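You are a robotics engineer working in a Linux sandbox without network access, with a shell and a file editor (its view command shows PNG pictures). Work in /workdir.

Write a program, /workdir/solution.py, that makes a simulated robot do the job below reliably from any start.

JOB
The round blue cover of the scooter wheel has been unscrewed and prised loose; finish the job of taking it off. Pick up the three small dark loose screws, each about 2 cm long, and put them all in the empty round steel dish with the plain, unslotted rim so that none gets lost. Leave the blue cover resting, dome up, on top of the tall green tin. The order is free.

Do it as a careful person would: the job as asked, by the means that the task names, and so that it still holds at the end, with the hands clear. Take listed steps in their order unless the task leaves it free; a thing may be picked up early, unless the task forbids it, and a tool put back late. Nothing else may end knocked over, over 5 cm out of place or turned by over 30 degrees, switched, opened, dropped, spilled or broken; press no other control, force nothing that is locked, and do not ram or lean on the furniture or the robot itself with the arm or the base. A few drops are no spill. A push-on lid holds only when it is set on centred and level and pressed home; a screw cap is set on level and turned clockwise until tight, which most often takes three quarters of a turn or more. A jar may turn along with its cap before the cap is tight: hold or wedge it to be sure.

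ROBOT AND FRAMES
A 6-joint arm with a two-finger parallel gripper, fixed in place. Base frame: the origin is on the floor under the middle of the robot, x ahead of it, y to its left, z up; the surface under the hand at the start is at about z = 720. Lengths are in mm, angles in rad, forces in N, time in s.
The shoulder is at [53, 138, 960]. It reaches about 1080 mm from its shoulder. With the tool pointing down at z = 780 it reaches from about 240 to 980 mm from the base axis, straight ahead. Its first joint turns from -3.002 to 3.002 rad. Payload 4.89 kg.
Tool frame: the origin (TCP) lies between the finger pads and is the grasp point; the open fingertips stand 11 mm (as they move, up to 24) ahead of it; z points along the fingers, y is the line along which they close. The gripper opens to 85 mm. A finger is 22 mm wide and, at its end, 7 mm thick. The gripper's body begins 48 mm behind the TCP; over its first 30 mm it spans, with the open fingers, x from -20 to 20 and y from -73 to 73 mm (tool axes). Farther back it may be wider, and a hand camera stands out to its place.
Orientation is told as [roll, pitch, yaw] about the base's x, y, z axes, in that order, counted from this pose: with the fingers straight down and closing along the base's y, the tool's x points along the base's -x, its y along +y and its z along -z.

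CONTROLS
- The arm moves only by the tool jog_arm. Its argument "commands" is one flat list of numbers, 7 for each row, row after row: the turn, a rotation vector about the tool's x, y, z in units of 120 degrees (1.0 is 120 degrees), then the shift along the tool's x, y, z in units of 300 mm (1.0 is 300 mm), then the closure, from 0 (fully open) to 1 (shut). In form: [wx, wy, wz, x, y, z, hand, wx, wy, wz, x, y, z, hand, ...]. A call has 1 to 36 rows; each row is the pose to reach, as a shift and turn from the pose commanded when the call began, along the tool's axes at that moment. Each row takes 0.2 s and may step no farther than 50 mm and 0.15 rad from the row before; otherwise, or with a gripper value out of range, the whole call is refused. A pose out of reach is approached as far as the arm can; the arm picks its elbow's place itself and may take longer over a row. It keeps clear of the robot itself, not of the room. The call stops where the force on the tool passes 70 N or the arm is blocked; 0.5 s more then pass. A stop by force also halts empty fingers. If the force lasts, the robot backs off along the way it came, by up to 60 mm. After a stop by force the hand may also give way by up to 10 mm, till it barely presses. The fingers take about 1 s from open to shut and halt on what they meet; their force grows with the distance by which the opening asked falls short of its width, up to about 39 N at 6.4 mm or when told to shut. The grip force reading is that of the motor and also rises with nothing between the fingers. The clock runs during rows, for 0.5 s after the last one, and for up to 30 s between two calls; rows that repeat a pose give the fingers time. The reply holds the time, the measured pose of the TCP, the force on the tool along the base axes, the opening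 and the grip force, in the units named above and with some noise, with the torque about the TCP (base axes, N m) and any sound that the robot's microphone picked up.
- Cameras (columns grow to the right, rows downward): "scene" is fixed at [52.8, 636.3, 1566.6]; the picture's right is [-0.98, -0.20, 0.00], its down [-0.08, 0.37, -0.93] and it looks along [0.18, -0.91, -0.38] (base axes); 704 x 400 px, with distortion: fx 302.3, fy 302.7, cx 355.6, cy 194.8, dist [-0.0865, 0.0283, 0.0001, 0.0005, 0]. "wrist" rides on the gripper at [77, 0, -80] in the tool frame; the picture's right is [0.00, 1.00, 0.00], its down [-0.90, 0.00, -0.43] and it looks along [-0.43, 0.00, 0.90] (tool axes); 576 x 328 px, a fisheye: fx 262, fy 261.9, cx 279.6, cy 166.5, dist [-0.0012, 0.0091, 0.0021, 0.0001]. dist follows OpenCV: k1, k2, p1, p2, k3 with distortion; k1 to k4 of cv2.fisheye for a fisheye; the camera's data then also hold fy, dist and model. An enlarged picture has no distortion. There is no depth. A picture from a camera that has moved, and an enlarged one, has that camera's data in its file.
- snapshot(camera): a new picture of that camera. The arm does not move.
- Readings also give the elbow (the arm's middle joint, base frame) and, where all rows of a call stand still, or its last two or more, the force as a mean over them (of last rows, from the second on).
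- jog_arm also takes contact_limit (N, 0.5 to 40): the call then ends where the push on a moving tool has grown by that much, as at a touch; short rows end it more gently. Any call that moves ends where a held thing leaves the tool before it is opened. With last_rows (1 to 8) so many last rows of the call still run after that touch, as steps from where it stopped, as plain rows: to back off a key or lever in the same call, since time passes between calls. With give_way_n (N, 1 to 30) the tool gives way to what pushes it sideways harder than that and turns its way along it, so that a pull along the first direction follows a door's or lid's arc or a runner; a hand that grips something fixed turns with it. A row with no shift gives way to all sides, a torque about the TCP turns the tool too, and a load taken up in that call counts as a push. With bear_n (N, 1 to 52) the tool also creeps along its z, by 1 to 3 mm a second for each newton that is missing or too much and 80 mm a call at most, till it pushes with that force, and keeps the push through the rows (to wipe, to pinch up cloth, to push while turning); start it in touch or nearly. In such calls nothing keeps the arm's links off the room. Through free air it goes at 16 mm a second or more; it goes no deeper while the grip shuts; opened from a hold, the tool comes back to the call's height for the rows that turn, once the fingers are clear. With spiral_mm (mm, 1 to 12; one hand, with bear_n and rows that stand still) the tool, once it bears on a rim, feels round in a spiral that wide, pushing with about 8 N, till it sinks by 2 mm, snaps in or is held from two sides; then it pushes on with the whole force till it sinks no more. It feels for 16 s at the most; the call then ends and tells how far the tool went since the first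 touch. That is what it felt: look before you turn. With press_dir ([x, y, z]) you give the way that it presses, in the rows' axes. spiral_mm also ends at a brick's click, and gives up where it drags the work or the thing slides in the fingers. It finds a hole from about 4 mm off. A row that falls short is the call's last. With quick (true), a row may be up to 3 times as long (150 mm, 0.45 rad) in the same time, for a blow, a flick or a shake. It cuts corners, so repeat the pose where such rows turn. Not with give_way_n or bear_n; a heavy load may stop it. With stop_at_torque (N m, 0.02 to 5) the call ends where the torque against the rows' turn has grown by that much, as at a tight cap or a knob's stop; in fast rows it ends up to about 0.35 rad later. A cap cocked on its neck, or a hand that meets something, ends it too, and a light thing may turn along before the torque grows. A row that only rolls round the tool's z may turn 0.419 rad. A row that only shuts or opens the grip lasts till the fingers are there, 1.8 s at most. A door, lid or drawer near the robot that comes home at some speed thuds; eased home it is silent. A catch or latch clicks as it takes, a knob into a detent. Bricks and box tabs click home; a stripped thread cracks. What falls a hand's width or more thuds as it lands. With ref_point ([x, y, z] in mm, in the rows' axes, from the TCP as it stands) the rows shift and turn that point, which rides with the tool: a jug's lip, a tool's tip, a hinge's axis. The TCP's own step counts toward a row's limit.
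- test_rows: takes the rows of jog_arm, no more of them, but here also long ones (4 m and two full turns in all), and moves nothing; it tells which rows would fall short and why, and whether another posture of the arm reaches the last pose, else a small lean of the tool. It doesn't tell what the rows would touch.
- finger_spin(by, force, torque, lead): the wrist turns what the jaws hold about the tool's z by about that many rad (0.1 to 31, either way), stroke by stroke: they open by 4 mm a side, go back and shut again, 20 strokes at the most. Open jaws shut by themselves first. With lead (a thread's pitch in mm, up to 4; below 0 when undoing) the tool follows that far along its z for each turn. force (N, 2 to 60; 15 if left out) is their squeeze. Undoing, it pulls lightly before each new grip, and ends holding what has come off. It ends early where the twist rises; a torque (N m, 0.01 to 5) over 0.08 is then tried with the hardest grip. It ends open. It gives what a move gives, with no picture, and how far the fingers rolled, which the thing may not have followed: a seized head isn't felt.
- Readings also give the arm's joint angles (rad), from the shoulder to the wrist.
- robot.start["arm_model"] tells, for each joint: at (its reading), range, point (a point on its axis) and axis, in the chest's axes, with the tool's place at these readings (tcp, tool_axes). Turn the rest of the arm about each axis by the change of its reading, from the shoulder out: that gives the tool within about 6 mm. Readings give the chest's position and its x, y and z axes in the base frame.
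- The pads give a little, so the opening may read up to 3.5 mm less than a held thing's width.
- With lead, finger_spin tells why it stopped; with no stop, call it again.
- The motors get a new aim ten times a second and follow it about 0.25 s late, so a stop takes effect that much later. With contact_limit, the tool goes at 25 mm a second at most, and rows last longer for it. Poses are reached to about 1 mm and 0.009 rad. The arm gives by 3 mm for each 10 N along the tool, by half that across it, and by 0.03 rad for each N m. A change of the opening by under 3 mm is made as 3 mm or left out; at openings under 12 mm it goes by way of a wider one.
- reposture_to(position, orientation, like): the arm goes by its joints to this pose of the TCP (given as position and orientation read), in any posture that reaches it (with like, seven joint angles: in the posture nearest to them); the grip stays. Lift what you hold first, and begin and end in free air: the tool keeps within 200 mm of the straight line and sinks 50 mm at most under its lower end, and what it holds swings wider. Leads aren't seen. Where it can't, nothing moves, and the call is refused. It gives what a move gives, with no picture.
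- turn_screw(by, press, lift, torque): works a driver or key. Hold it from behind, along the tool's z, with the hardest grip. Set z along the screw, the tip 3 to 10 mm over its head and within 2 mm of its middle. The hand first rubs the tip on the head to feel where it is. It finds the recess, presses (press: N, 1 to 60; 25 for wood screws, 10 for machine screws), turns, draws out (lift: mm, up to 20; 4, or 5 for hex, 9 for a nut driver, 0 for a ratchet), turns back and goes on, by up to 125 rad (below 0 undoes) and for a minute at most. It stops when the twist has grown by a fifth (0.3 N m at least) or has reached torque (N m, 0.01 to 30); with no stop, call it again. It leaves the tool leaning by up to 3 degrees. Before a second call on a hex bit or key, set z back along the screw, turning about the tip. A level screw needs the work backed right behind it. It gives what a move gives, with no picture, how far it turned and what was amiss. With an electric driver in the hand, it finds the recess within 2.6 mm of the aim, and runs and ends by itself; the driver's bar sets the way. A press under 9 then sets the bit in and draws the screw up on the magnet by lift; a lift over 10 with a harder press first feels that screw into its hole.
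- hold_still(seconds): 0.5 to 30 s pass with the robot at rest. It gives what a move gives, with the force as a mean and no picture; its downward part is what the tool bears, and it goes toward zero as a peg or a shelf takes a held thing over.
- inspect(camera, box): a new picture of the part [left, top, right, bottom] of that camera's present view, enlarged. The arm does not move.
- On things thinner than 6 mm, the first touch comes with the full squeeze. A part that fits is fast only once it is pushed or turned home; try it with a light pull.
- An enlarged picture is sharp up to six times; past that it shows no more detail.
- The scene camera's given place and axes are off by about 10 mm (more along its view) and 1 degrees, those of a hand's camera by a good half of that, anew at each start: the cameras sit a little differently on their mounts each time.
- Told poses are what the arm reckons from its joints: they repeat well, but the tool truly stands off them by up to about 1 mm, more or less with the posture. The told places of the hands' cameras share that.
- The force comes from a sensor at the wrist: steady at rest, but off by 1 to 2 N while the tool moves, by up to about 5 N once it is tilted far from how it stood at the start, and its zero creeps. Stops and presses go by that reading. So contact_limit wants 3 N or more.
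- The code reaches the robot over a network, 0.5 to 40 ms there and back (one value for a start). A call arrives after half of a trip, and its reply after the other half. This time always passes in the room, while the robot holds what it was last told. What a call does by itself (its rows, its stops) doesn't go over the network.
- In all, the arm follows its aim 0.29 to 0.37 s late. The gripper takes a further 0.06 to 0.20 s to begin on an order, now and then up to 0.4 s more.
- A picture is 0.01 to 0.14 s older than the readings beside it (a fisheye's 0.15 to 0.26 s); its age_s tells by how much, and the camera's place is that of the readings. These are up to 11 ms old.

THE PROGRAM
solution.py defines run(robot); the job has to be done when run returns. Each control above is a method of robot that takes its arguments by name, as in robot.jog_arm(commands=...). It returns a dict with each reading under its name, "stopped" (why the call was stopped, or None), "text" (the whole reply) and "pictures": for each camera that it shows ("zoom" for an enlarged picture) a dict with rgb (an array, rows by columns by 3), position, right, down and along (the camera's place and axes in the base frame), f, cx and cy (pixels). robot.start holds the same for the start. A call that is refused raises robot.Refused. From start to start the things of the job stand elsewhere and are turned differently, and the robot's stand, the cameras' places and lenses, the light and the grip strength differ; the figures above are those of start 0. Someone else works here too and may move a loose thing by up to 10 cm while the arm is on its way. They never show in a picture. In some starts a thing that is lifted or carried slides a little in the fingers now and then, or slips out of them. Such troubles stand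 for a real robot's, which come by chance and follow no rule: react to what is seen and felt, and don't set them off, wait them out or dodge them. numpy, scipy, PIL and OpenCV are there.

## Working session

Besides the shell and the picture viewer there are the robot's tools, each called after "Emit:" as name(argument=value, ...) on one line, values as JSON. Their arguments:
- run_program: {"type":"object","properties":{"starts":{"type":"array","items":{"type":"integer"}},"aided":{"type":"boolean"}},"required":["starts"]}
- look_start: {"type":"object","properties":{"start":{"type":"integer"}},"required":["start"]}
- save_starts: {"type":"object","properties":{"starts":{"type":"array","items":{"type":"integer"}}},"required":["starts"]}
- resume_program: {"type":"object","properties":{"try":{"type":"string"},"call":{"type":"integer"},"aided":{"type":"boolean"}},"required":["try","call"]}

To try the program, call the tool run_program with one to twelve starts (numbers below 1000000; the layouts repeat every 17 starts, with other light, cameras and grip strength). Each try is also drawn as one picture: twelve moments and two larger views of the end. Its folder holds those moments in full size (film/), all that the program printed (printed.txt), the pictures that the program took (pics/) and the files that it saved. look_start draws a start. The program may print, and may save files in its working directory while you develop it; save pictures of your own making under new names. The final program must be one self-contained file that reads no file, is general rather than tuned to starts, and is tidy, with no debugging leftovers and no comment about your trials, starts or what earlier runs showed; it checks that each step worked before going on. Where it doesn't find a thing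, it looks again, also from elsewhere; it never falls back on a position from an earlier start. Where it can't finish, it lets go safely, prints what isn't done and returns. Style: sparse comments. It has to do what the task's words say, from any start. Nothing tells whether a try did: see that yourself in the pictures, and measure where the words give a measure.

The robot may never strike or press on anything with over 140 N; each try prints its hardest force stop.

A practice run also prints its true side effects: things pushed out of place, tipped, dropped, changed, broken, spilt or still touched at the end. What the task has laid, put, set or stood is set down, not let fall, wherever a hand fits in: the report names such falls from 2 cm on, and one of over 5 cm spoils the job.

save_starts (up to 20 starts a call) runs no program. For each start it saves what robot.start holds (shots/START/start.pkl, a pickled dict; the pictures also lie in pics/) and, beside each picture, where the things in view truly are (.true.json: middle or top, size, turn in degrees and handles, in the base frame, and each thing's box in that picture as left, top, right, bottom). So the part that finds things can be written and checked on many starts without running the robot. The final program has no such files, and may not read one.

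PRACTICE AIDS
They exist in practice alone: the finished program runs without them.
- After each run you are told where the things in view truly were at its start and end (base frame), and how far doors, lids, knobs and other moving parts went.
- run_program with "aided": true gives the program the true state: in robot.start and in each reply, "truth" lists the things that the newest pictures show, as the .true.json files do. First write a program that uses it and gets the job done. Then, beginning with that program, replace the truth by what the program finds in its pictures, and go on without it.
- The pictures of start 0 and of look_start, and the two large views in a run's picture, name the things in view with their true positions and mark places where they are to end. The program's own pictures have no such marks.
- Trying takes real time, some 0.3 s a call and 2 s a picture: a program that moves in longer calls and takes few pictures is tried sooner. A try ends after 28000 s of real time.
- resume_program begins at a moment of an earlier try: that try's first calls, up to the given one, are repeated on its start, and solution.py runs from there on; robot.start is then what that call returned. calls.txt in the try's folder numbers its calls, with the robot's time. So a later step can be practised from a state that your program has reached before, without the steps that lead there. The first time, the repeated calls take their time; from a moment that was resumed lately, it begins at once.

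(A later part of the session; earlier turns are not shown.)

```bash
cd /workdir && cat core.py
```

```text
"""Put the three cover screws into the steel dish and rest the wheel cover on the green tin."""
import itertools

import cv2
import numpy as np
from scipy import ndimage, optimize
from scipy.spatial import cKDTree
from scipy.spatial.transform import Rotation as Rot

UP = np.array([0.0, 0.0, 1.0])
DOWN = np.diag([-1.0, 1.0, -1.0])
FULL_GAP = 85.0
BENCH_HEIGHT = 720.0
SCREW_COUNT = 3
SURE_SCORE = 0.58

# Round things as (radius, height) profiles, in mm.
DISH = ((75.0, 42.0), (63.5, 14.0))
COVER = ((134.5, 0.0), (133.5, 2.0), (64.0, 17.3), (40.0, 20.0), (5.0, 21.5))
TIN = ((74.7, 0.0), (74.7, 178.0))
HEAD = ((5.9, 15.8), (6.0, 17.4), (5.2, 18.8), (3.0, 19.9))
SHANK = ((2.6, 0.0), (2.9, 0.7), (2.9, 15.8))
WHEEL = ((0, 88), (30, 79), (67, 67), (79, 53), (117, 53), (125, 75), (132, 88), (155, 92), (172, 94), (187, 91),
         (198, 85), (210, 71), (217, 47), (208, 18))
WHEEL_RADIUS, WHEEL_HEIGHT = 217.0, 94.0

# The cover is pinched at this radius and height, with the fingers sloped like its flange.
PINCH_RADIUS, PINCH_HEIGHT, FLANGE_SLOPE = 112.0, 3.8, 0.07
PINCH_GAP, RELEASE_GAP, RIM_APPROACH = 20.0, 32.0, 64.0
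SEAT_DEPTH = 7.0
# High enough for a cover that sags in the fingers to clear the tin.
CARRY_HEIGHT = 90.0

# Viewpoints over the bench: TCP, then yaw, pitch and roll of the hand.
SURVEY = (
    ((620, 0, 1100), (1.1, 0.0, 0.0)),
    ((620, 0, 1100), (0.0, 0.3, 0.0)),
    ((620, 0, 1100), (-1.1, 0.0, 0.0)),
    ((600, -250, 1100), (-0.3, 0.1, -0.4)),
    ((520, -560, 1110), (-0.5, 0.0, 0.0)),
    ((560, -280, 1110), (0.0, 0.0, 0.0)),
    ((720, -120, 1080), (0.0, -0.2, 0.35)),
    ((740, 130, 1100), (0.0, -0.2, -0.3)),
    ((780, 30, 1060), (0.0, -0.25, 0.0)),
)
WORK_LOW, WORK_HIGH = (380.0, -950.0), (1130.0, 450.0)
TURNING_PLACES = ((520, -50, 1120), (560, -200, 1150))
SIDE_POSTURE = (-0.4, 0.4, 0.0, 2.3, 1.2, -2.0, 1.5)


class Trouble(Exception):
    """A step did not work."""


# ---------------------------------------------------------------- geometry

def unit(v):
    return v / np.linalg.norm(v, axis=-1, keepdims=True)


def turn(rotvec):
    return Rot.from_rotvec(rotvec).as_matrix()


def toward(heading):
    return np.array([np.cos(heading), np.sin(heading), 0.0])


def outward(point):
    return toward(np.arctan2(point[1], point[0]))


def apart(a, b):
    return float(np.hypot(a[0] - b[0], a[1] - b[1]))


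def ranges(points, centre):
    return np.hypot(points[..., 0] - centre[0], points[..., 1] - centre[1])


def hand_down(yaw=0.0, lean=0.0, way=UP):
    """Fingers down, turned by yaw, their tips then leaned toward a level direction."""
    return turn(lean * np.cross(way, UP)) @ turn(yaw * UP) @ DOWN


def hand_level(heading, normal=UP):
    """Fingers toward the heading, sloped to pinch the flange of a cover with this normal."""
    inward = unit(np.cross(toward(heading - np.pi / 2), -normal))
    z = inward * np.cos(FLANGE_SLOPE) + normal * np.sin(FLANGE_SLOPE)
    x = unit(np.cross(z, normal))
    return np.column_stack([x, np.cross(z, x), z])


def frame_on(axis):
    a = unit(np.cross(axis, np.eye(3)[np.argmin(abs(axis))]))
    return a, np.cross(axis, a)


def solid(profile, base, axis=UP, n=48):
    """Points on a body of revolution."""
    a, b = frame_on(axis)
    t = np.arange(n) * 2 * np.pi / n
    ring = np.cos(t)[:, None] * a + np.sin(t)[:, None] * b
    return np.concatenate([base + r * ring + h * axis for r, h in profile])


def densely(profile, step):
    """The profile with points about a step apart."""
    corners = np.array(profile, float)
    return np.vstack([np.linspace(a, b, int(np.linalg.norm(b - a) / step) + 2) for a, b in zip(corners, corners[1:])])


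def plane_grid(low, high, step, z=0.0):
    x, y = np.meshgrid(np.arange(low[0], high[0], step), np.arange(low[1], high[1], step), indexing='ij')
    return np.stack([x, y, np.full_like(x, z)], -1)


def finger_reach(gap):
    """How far the fingertips stand ahead of the TCP at this opening."""
    return 24.0 - 13.0 * (max(gap, 0.0) / FULL_GAP) ** 2.5


def fingertips(gap):
    """Corners of the fingertips in the tool frame."""
    return np.array(list(itertools.product((-11, 11), (-gap / 2 - 7, gap / 2 + 7), [finger_reach(gap)])))


def hand_spheres(gap):
    """The gripper, camera and wrist as rows of (x, y, z, radius) in the tool frame."""
    half, tip = gap / 2, finger_reach(gap)
    finger = [(x, half + 3.5 + (z > 20) * 2, tip - z, 4 + (z > 20) * 2) for x in (-7.5, 0, 7.5) for z in (4, 12, 22, 32)]
    finger += [(0, half + 12, tip - 47, 14), (0, half + 18, tip - 66, 18), (0, half / 2 + 28, -68, 22)]
    body = [(0, 0, z, 43) for z in range(-95, -300, -35)] + [(77, 0, -86, 26), (50, 0, -105, 25)]
    return np.array(finger + [(x, -y, z, r) for x, y, z, r in finger] + body, float)


def between(start, end, n):
    """n poses on the straight way from one pose to another, the first left out."""
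    (p, R), (q, S) = start, end
    w = Rot.from_matrix(R.T @ S).as_rotvec()
    return [(p + (q - p) * t, R @ turn(w * t)) for t in np.arange(1, n + 1) / n]


# ---------------------------------------------------------------- pictures

class View:
    """A picture of the hand camera with its projection, corrected for the mount's error."""

    def __init__(self, pic, tcp, tool, gap, mount):
        self.pic, self.tcp, self.tool, self.gap = pic, tcp, tool, gap
        self.rgb = np.ascontiguousarray(pic['rgb'])
        self.h, self.w = self.rgb.shape[:2]
        self.f = np.array([pic['f'], pic.get('fy', pic['f'])], float)
        self.c = np.array([pic['cx'], pic['cy']], float) - 0.5
        self.fisheye = pic.get('model') == 'fisheye'
        self.k = np.array(pic.get('dist', np.zeros(4)), float)
        self.set_mount(mount)
        self.clear = self._clear_pixels()

    def set_mount(self, mount):
        told = np.column_stack([self.pic['right'], self.pic['down'], self.pic['along']])
        self.axes = turn(self.tool @ mount[3:]) @ told
        self.pos = self.pic['position'] + self.tool @ mount[:3]

    def _clear_pixels(self):
        """Mask of what is neither gripper nor the lens's dark border."""
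        mask = np.ones((self.h, self.w), np.uint8)
        half, tip = self.gap / 2, finger_reach(self.gap)
        boxes = (((-13, 13), (half - 1.5, half + 10), (tip - 42, tip + 2)),
                 ((-14, 14), (half - 1.5, half + 17), (tip - 50, tip - 22)),
                 ((-20, 20), (half - 6, half + 31), (tip - 70, tip - 46)),
                 ((-20, 20), (0, 70), (-75, -50)))
        for side, box in itertools.product((-1, 1), boxes):
            grid = np.array(list(itertools.product(*[np.linspace(*span, 4) for span in box])))
            uv = self.project(self.tcp + grid * [1, side, 1] @ self.tool.T)
            cv2.fillConvexPoly(mask, cv2.convexHull(np.int32(np.clip(uv, -2e4, 2e4))), 0)
        if self.fisheye:
            v, u = np.mgrid[:self.h, :self.w]
            mask[np.hypot(u - self.c[0], v - self.c[1]) > 0.485 * self.w] = 0
        mask[[0, -1]] = mask[:, [0, -1]] = 0
        return mask

    def _radius(self, t):
        k, t2 = self.k, t * t
        return t * (1 + t2 * (k[0] + t2 * (k[1] + t2 * (k[2] + t2 * k[3]))))

    def project(self, points):
        d = (points - self.pos) @ self.axes
        if self.fisheye:
            r = np.hypot(d[..., 0], d[..., 1]) + 1e-9
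            scale = self._radius(np.minimum(np.arctan2(r, d[..., 2]), 1.7)) / r
        else:
            scale = 1 / np.maximum(d[..., 2], 1e-3)
        return d[..., :2] * scale[..., None] * self.f + self.c

    def local_rays(self, uv):
        m = (uv - self.c) / self.f
        if not self.fisheye:
            return unit(np.concatenate([m, np.ones_like(m[..., :1])], -1))
        r = np.linalg.norm(m, axis=-1, keepdims=True) + 1e-9
        t = r.copy()
        for _ in range(5):
            t += r - self._radius(t)
        return np.concatenate([m / r * np.sin(t), np.cos(t)], -1)

    def shows(self, point):
        return bool(sample(self.clear, self.project(point)[None, None])[0, 0])


def sample(image, uv):
    uv = np.float32(uv)
    return cv2.remap(image, uv[..., 0], uv[..., 1], cv2.INTER_LINEAR)


def smooth(image, sigma):
    return cv2.GaussianBlur(np.float32(image), (0, 0), sigma)


def square(n):
    return np.ones((n, n), np.uint8)


def edge_field(image, blur, soft):
    """Edges as doubled-angle vectors whose length saturates at 1, whatever the lighting."""
    log = smooth(np.log(image + 10.0), blur)
    gx, gy = (cv2.Sobel(log, cv2.CV_32F, *d, scale=0.125) for d in ((1, 0), (0, 1)))
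    gx, gy = (np.dstack([g.mean(-1), 3 * (g[..., 0] - g[..., 2])]) for g in (gx, gy))
    energy = (gx * gx + gy * gy).sum(-1) + soft ** 2
    return np.dstack([(gx * gx - gy * gy).sum(-1) / energy, 2 * (gx * gy).sum(-1) / energy])


# ---------------------------------------------------------------- the room

def meet(a, da, b, db):
    """Nearest approach of ray pairs: point, angular miss, both ranges, sine of the parallax."""
    n, d = np.cross(da, db), b - a
    s = np.linalg.norm(n, axis=1) + 1e-9
    ta, tb = np.sum(np.cross(d, db) * n, 1) / s ** 2, np.sum(np.cross(d, da) * n, 1) / s ** 2
    return a + da * ta[:, None], np.sum(d * n, 1) / s / (np.hypot(ta, tb) + 1e-9), ta, tb, s


def calibrate(views):
    """The error of the camera's mount and a cloud of points, from features shared by the views."""
    sift = cv2.SIFT_create(2000, contrastThreshold=0.02, enable_precise_upscale=True)
    features = []
    for view in views:
        big = cv2.resize(view.rgb, None, fx=2, fy=2, interpolation=cv2.INTER_CUBIC)
        grey = cv2.createCLAHE(2.0, (8, 5)).apply(cv2.cvtColor(big, cv2.COLOR_RGB2GRAY))
        keys, desc = sift.detectAndCompute(grey, cv2.resize(view.clear, None, fx=2, fy=2))
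        if len(keys) > 20:
            uv = np.array([k.pt for k in keys]) / 2 - 0.25
            features.append((view, view.local_rays(uv), np.sqrt(desc / desc.sum(1, keepdims=True))))
    pairs = []
    for (a, ra, da), (b, rb, db) in itertools.combinations(features, 2):
        likeness = da @ db.T
        second, first = (1 - np.partition(likeness, -2, axis=1)[:, -2:]).T
        unique = first < 0.64 * second
        ra, rb = ra[unique], rb[likeness.argmax(1)[unique]]
        _, miss, ta, tb, s = meet(a.pos, ra @ a.axes.T, b.pos, rb @ b.axes.T)
        ok = (abs(miss) < 0.06) & (np.minimum(ta, tb) > 150) & (np.maximum(ta, tb) < 800) & (s > 0.1)
        pairs.append((a, ra[ok], b, rb[ok]))
    if sum(len(pair[1]) for pair in pairs) < 200:
        raise Trouble('the pictures share too few features')
    scale = np.array([1, 1, 1, 0.002, 0.002, 0.002])

    def triangulate(x):
        for view in views:
            view.set_mount(x * scale)
        met = [meet(a.pos, ra @ a.axes.T, b.pos, rb @ b.axes.T) for a, ra, b, rb in pairs]
        return np.concatenate([m[0] for m in met]), 1000 * np.concatenate([m[1] for m in met])

    x = np.zeros(6)
    for spread in (12, 4, 1.5):
        x = optimize.least_squares(lambda x: triangulate(x)[1], x, loss='cauchy', f_scale=spread).x
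    points, miss = triangulate(x)
    points = points[abs(miss) < 3]
    return x * scale, points[cKDTree(points).query(points, 4)[0][:, -1] < 22]


def likeness_at(views, grid, heights):
    """For each height, how alike the views look at the places of the grid."""
    images = [np.dstack([smooth(np.log(view.rgb + 12.0), 1.0), np.float32(view.clear)]) for view in views]
    likeness = []
    for height in heights:
        level = grid + height * UP
        total = squares = weight = weights = 0.0
        for view, image in zip(views, images):
            flat = sample(image, view.project(level))
            w = (flat[..., 3] > 0.99) * np.float32(np.clip(unit(view.pos - level)[..., 2] - 0.35, 0, 1))
            detail = flat[..., :3] - smooth(flat[..., :3], 2.3)
            detail *= (w / np.sqrt(smooth((detail ** 2).sum(-1), 1.4) + 2e-4))[..., None]
            total, squares = total + detail, squares + (detail ** 2).sum(-1)
            weight, weights = weight + w, weights + w * w
        likeness.append(smooth(((total ** 2).sum(-1) - squares) / (weight ** 2 - weights + 0.3), 1.8))
    return np.array(likeness)


def find_surfaces(views, wheel):
    """Points on top of things, and points on the largest level surface well above the bench."""
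    grid, heights = plane_grid(WORK_LOW, WORK_HIGH, 4.5), wheel[2] + np.arange(0, 290, 6.5)
    likeness = likeness_at(views, grid, heights)
    best, sure = likeness.argmax(0), likeness.max(0) > 0.3
    tops = (grid + heights[best][..., None] * UP)[sure]
    raised = sure & (heights[best] > wheel[2] + 60) & (ranges(grid, wheel) > WHEEL_RADIUS + 55)
    index = np.argmax(np.bincount(best[raised], minlength=1))
    parts = ndimage.label(ndimage.binary_opening(raised & (abs(best - index) <= 1), square(3)))[0]
    board = (parts > 0) & (np.bincount(parts.ravel())[parts] > 150)
    if not board.any():
        raise Trouble('the raised board is not in sight')
    steps = np.linspace(-6, 6, 7)
    sharpness = likeness_at(views, grid, heights[index] + steps)[:, board & (best == index)].mean(1)
    a, b, _ = np.polyfit(steps, sharpness, 2)
    return tops, grid[board] + (heights[index] + np.clip(-b / (2 * a), -6, 6)) * UP


def commonest_level(z):
    counts, edges = np.histogram(z, np.arange(z.min() - 5, z.max() + 6))
    level = edges[ndimage.gaussian_filter1d(counts * 1.0, 1.5).argmax()]
    for _ in range(6):
        level = np.median(z[abs(z - level) < 6])
    return float(level)


def find_wheel(cloud, table):
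    """Middle of the wheel that lies on the bench."""
    high = cloud[(cloud[:, 2] > table + 40) & (cloud[:, 2] < table + WHEEL_HEIGHT + 8)]
    section = cKDTree(densely(WHEEL, 0.5))

    def misfit(xy):
        off = section.query(np.column_stack([ranges(high, xy), high[:, 2] - table]), distance_upper_bound=20)[0]
        return -np.sum(1 / (1 + (off / 4) ** 2))

    xy = min(plane_grid(WORK_LOW, WORK_HIGH, 15.0)[..., :2].reshape(-1, 2), key=misfit)
    return np.r_[optimize.minimize(misfit, xy, method='Nelder-Mead').x, table]


class Room:
    """The levels of the bench and of the raised board, and what stands in the way."""

    def __init__(self, views, cloud):
        low = abs(cloud[:, 2] - BENCH_HEIGHT) < 40
        if low.sum() < 30:
            raise Trouble('the bench is not in sight')
        self.table = commonest_level(cloud[low, 2])
        self.wheel = find_wheel(cloud, self.table)
        tops, board = find_surfaces(views, self.wheel)
        self.board = float(board[0, 2])
        self.surfaces = {self.table: cloud[abs(cloud[:, 2] - self.table) < 4], self.board: board}
        self.front = np.percentile(self.surfaces[self.table][:, 0], 0.5) - 10

        # Matches by likeness alone count only next to matched features.
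        tops = tops[cKDTree(cloud[abs(cloud[:, 2] - self.board) > 30]).query(tops)[0] < 35]
        things = np.vstack([cloud, tops, board, board - 20 * UP])
        self.things = things[(things[:, 2] > self.table + 15) & (things[:, 0] > self.front)]
< truncated lines 356-486 >
...n(2, len(views)):
        return None
    return best


class Cover:
    """The cover by the middle of its rim and its normal."""

    def __init__(self, centre, normal=UP):
        self.centre, self.normal = np.array(centre, float), unit(normal)
        self.tilt = float(np.arccos(min(self.normal[2], 1.0)))

    def silhouette(self):
        return solid(COVER, self.centre, self.normal)

    def points(self):
        return solid(densely(COVER, 10.0), self.centre, self.normal, 90)

    def pinch(self, heading):
        """The hand's pose that pinches the rim, pointing toward the heading."""
        R = hand_level(heading, self.normal)
        return self.centre - PINCH_RADIUS * np.cross(self.normal, R[:, 0]) + PINCH_HEIGHT * self.normal, R


def find_cover(views, height, expected=None):
    """The cover, looked for at about that height and round an expected middle, or None."""
    def cover(x):
        return Cover(x[:3], np.r_[x[3:], 100.0])

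    x = find_by_outline(views, 'blue', lambda x: cover(x).silhouette(), height, lambda point: np.r_[point, 0, 0],
                        None if expected is None else np.r_[expected, 0, 0])
    return None if x is None else cover(x)


def fit_held_cover(view, cover):
    """The cover, tipped about the fingers as the view shows it."""
    def tipped(angles):
        swing = turn(np.r_[angles, 0] / 100)
        return Cover(view.tcp + swing @ (cover.centre - view.tcp), swing @ cover.normal)

    patches = [p for p in outlines(view, 'blue') if np.median(abs(outline_error(*p, cover.silhouette()))) < 25]
    return tipped(fit_outlines(patches, lambda angles: tipped(angles).silhouette(), np.zeros(2), (6, 1.2), 0.3))


def find_tin(views, table, expected=None):
    """The foot of the upright green tin, or None."""
    xy = find_by_outline(views, 'green', lambda xy: solid(TIN, np.r_[xy, table]), table + TIN[1][1] / 2,
                         lambda point: point[:2], None if expected is None else expected[:2])
    return None if xy is None else np.r_[xy, table]


# ---------------------------------------------------------------- the screws

class Screw:
    """A screw on a level surface: standing on its tip, or lying with its head toward a heading."""

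    def __init__(self, xy, level, heading=None, score=0.0):
        self.level, self.heading, self.score = level, heading, score
        self.standing = heading is None
        self.centre = np.array([xy[0], xy[1], level + (10.0 if self.standing else 4.6)])
        self.axis = UP if self.standing else unit(toward(heading) + 0.192 * UP)

    def points(self, part=HEAD + SHANK, n=8):
        return solid(part, self.centre - 10 * self.axis, self.axis, n)

    def grasp(self, R):
        """For the hand turned so: the TCP, the opening, and how far the pads overlap the head."""
        head = self.centre + 7 * self.axis
        across = (self.points() - head) @ R[:, 1]
        middle, gap = head + R[:, 1] * (across.min() + across.max()) / 2, np.ptp(across) + 16
        lowest = (np.vstack([fingertips(12.0), fingertips(gap)]) @ R.T)[:, 2].min()
        z = self.level + (5.0 if self.standing else 0.7) - lowest
        x = np.linspace(-9, 9, 19)
        depth = (middle[2] - z - R[2, 0] * x) / R[2, 2]
        bite = np.minimum(finger_reach(12.0) - depth, 11 - abs(x))
        i = np.argmax(np.minimum(bite, 8) - 0.05 * abs(x))
        return middle - R[:, 0] * x[i] - R[:, 2] * depth[i], float(gap), bite[i]

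    def outline(self, view):
        """Pixels along the silhouette, and its normals there."""
        hulls = [cv2.convexHull(np.float32(view.project(self.points(part, 20))))[:, 0] for part in (HEAD, SHANK)]
        points, normals = [], []
        for hull, other, count in zip(hulls, hulls[::-1], (30, 32)):
            side = np.roll(hull, -1, 0) - hull
            length = np.linalg.norm(side, axis=1)
            ends = np.cumsum(length)
            at = (np.arange(count) + 0.5) / count * ends[-1]
            i = np.searchsorted(ends, at)
            p = hull[i] + side[i] * (1 - (ends[i] - at) / length[i])[:, None]
            edge = np.roll(other, -1, 0) - other
            outside = ((p[:, None] - other) * edge[:, ::-1] * [1, -1]).sum(-1).max(1) > 0
            points.append(p[outside])
            normals.append(unit(side[i][outside] @ [[0, -1], [1, 0]]))
        return np.concatenate(points), np.concatenate(normals)


def fit_screw(views, xy, level, reach=6.0):
    """The screw within reach of xy whose silhouette lies best on the edges in the views."""
    spot, half = np.array([xy[0], xy[1], level + 8.0]), 96
    v, u = np.mgrid[-half:half, -half:half]
    patches = []
    for view in views:
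        if view.shows(spot) and np.linalg.norm(spot - view.pos) < 560:
            uv = view.project(spot)
            zoom = 3 / np.linalg.norm(view.project(spot + view.axes[:, 0]) - uv)
            where = np.dstack([u, v]) / zoom + uv
            patch = sample(smooth(view.rgb, max(0.3, 0.4 / zoom)), where)
            log, seen = np.log(patch.mean(-1) + 10), sample(view.clear, where)[..., None]
            fields = [np.dstack([edge_field(patch, s, 0.05 / s), smooth(log, s)]) * seen for s in (2.2, 1.0)]
            patches.append((view, uv, zoom, fields))

    def best_near(xy, heading, reach, step, fine):
        screw = Screw(xy, level, heading)
        shifts = plane_grid((-reach, -reach), (reach + step / 2,) * 2, step).reshape(-1, 3)
        scores = np.zeros(len(shifts))
        for view, uv, zoom, fields in patches:
            points, normals = screw.outline(view)
            moved = view.project(screw.centre + shifts) - view.project(screw.centre)
            at = (points - uv + moved[:, None]) * zoom + half
            edge, outer, inner = (sample(fields[fine], at + d * normals) for d in (0, 4, -4))
            nx, ny = normals.T
            aligned = edge[..., 0] * (nx * nx - ny * ny) + edge[..., 1] * 2 * nx * ny
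            scores += np.mean(0.7 * aligned + 0.3 * np.tanh(4 * (outer - inner)[..., 2]), 1) / len(patches)
        return Screw(screw.centre + shifts[scores.argmax()], level, heading, float(scores.max()))

    def best(screws):
        return max(screws, key=lambda screw: screw.score)

    standing = best_near(xy, None, reach, 0.75, 0)
    lying = best(best_near(xy, heading, reach, 0.75, 0) for heading in np.arange(24) * np.pi / 12)
    return best([best_near(standing.centre, None, 1.0, 0.2, 1)]
                + [best_near(lying.centre, lying.heading + d, 1.0, 0.2, 1) for d in np.linspace(-0.15, 0.15, 5)])


def dark_spots(views, level, low, high):
    """Places on a level where the views agree on a screw-sized dark patch, those that stand alone first."""
    ring = np.int32(np.round([16 * toward(a)[:2] for a in np.arange(12) * np.pi / 6]))
    maps = []
    for height in (5.0, 15.0):
        grid = plane_grid(np.subtract(low, 20), np.add(high, 20), 1.0, level + height)
        total = count = 0.0
        for view in views:
            uv = view.project(grid)
            log = smooth(np.log(sample(view.rgb, uv)[..., :2].mean(-1) + 10), 2.0)
            around = np.sort([np.roll(log, shift, (0, 1)) for shift in ring], 0)
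            darker = np.array([around[:6].mean(0), around[4:10].mean(0)]) - log
            seen = cv2.erode(sample(view.clear, uv), square(15)) * (np.linalg.norm(grid - view.pos, axis=-1) < 560)
            total, count = total + seen * np.minimum(darker, 0.9), count + seen
        maps.append(total / np.maximum(count, min(2, len(views))))
    spots = []
    for darkness in np.max(maps, 0):
        blob = smooth(darkness, 2.0)
        peaks = np.argwhere(((blob > 0.1) & (blob == cv2.dilate(blob, square(13))))[20:-20, 20:-20]) + 20
        places = grid[tuple(peaks[np.argsort(-blob[tuple(peaks.T)])].T)][:, :2]
        spots += [xy for xy in places if not spots or ranges(np.array(spots), xy).min() > 8]
    return spots


def find_screws(views, level, low, high, wanted, least, reach=6.0):
    """Screws on a level that score at least so much, at places that wanted() accepts, best first."""
    spots = [xy for xy in dark_spots(views, level, low, high) if wanted(xy)][:24]
    screws = []
    for screw in sorted((fit_screw(views, xy, level, reach) for xy in spots), key=lambda s: -s.score):
        if screw.score > least and all(apart(screw.centre, other.centre) > 13 for other in screws):
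            screws.append(screw)
    note('screws', level, [(s.centre[:2], s.score) for s in screws])
    return screws


def clutter_round(screw, views):
    """Points on what lies next to the screw: where no view shows the bare surface."""
    grid = plane_grid(screw.centre - 54, screw.centre + 54, 3.0, screw.level)
    ring = abs(ranges(grid, screw.centre) - 22) < 7
    layers = np.array([grid + height * UP for height in (0, 6, 13, 20)])
    shown, bare = np.zeros((2, *layers.shape[:3]), bool)
    for view in views:
        log = smooth(np.log(view.rgb + 12.0), 3.0)
        colour, seen = (np.array([sample(image, view.project(at)) for at in layers]) for image in (log, view.clear))
        off = colour - np.median(colour[0][ring], 0)
        shown |= seen > 0
        bare |= (seen > 0) & (abs(off).max(-1) + np.ptp(off, axis=-1) < 0.4)
    points = layers[1:][np.logical_and.accumulate(shown & ~bare)[1:]]
    return points[ranges(points, screw.centre) > 14]


# ---------------------------------------------------------------- the arm

class Arm:
    def __init__(self, robot):
        self.robot = robot
        self.mount = np.zeros(6)
        self.asked_gap = FULL_GAP
        self._read(robot.start)
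        self.view = View(robot.start['pictures']['wrist'], self.p, self.R, self.gap, self.mount)
        model = robot.start['arm_model']
        chest, axes = np.array(robot.start['chest position']), np.array(robot.start['chest axes'])
        self.zero = np.array(model['at'])
        self.lowest, self.highest = np.array(model['range']).T
        self.joints = np.flatnonzero(self.highest > self.lowest)
        self.pivots, self.axes = np.array(model['point']) @ axes + chest, np.array(model['axis']) @ axes
        self.tip = np.array(model['tcp']) @ axes + chest, (np.array(model['tool_axes']) @ axes).T

    def _read(self, reply):
        self.p = np.array(reply['position'], float)
        self.R = Rot.from_euler('xyz', reply['orientation']).as_matrix() @ DOWN
        self.q = np.array(reply['joint angles'], float)
        self.gap = reply['finger_gap']
        self.stopped = reply['stopped']

    @property
    def pose(self):
        return self.p, self.R

    def holding(self):
        return self.asked_gap == 0 and self.gap > 2.5

    def solve(self, p, R, seed=None, margin=0.08):
        """Joint angles for a pose, near the seed and that far from the joints' ends, or None."""
        q = np.array(self.q if seed is None else seed, float)
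        low, high = self.lowest + margin, self.highest - margin
        low[3] = max(low[3], 0.3)
        for _ in range(40):
            turned, shift, pivots, axes = np.eye(3), np.zeros(3), [], []
            steps = turn(self.axes * (q - self.zero)[:, None])
            for i in self.joints:
                pivots.append(turned @ self.pivots[i] + shift)
                axes.append(turned @ self.axes[i])
                turned = turned @ steps[i]
                shift = pivots[-1] - turned @ self.pivots[i]
            tcp = turned @ self.tip[0] + shift
            error = np.r_[p - tcp, 300 * Rot.from_matrix(R @ (turned @ self.tip[1]).T).as_rotvec()]
            if np.linalg.norm(error) < 0.5:
                return q
            J = np.vstack([np.cross(axes, tcp - np.array(pivots)).T, 300 * np.array(axes).T])
            step = np.linalg.solve(J.T @ J + 50 * np.eye(len(self.joints)), J.T @ error)
            q[self.joints] = np.clip((q[self.joints] + step * min(1, 0.4 / abs(step).max())), low[self.joints], high[self.joints])
        return None

    def _rows(self, poses):
        closure = 1 - self.asked_gap / FULL_GAP
        return [float(v) for p, R in poses for v in
                (*Rot.from_matrix(self.R.T @ R).as_rotvec() / np.radians(120), *self.R.T @ (p - self.p) / 300, closure)]

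    def follow(self, poses, step=40.0, touch=None):
        """Go through the poses and settle, or stop at a touch of so many N. True if the last was reached."""
        way = []
        for (p, R), (q, S) in zip([self.pose] + poses, poses):
            angle = Rot.from_matrix(R.T @ S).magnitude()
            way += between((p, R), (q, S), int(max(np.linalg.norm(q - p) / step, angle / (0.003 * max(step, 15)))) + 1)
        way += poses[-1:] * 2
        extra = {} if touch is None else {'contact_limit': touch}
        for first in range(0, len(way), 36):
            part = way[first:first + 36]
            self._read(self.robot.jog_arm(commands=self._rows(part), **extra))
            if self.stopped or np.linalg.norm(self.p - part[-1][0]) > 8:
                note('short', poses[-1][0], self.p, self.stopped)
                return False
        return True

    def move(self, p, R=None, step=40.0, touch=None):
        return self.follow([(np.array(p, float), self.R if R is None else R)], step, touch)

    def can_pass(self, *poses):
        """Whether the arm can go through these poses without meeting itself or a joint's end."""
        way = [pose for a, b in zip((self.pose,) + poses, poses) for pose in between(a, b, 8)]
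        try:
            return 'short' not in self.robot.test_rows(commands=self._rows(way))['text']
        except self.robot.Refused:
            return False

    def reposture(self, p, R, q):
        angles = Rot.from_matrix(R @ DOWN).as_euler('xyz')
        try:
            self._read(self.robot.reposture_to(position=p.tolist(), orientation=angles.tolist(), like=q.tolist()))
        except self.robot.Refused as refusal:
            note('refused', refusal)
            return False
        return np.linalg.norm(self.p - p) < 8

    def grip(self, gap):
        self.asked_gap = gap
        for _ in range(2):
            self._read(self.robot.jog_arm(commands=self._rows([self.pose])))
            if gap == 0 or abs(self.gap - gap) < 4:
                break

    def look(self):
        picture = self.robot.snapshot(camera='wrist')['pictures']['wrist']
        self.view = View(picture, self.p, self.R, self.gap, self.mount)
        return self.view

    def zoom(self, point, radius):
        """An enlarged view of a ball round the point."""
        view = self.view
        local = view.tcp + view.tool @ self.R.T @ (point - self.p)
        half = int(np.clip(view.f[0] * radius / np.linalg.norm(local - view.pos), 30, view.h // 2 - 1))
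        u, v = np.int32(np.clip(view.project(local), half, np.array([view.w, view.h]) - half)).tolist()
        picture = self.robot.inspect(camera='wrist', box=[u - half, v - half, u + half, v + half])['pictures']['zoom']
        return View(picture, self.p, self.R, self.gap, self.mount)
```

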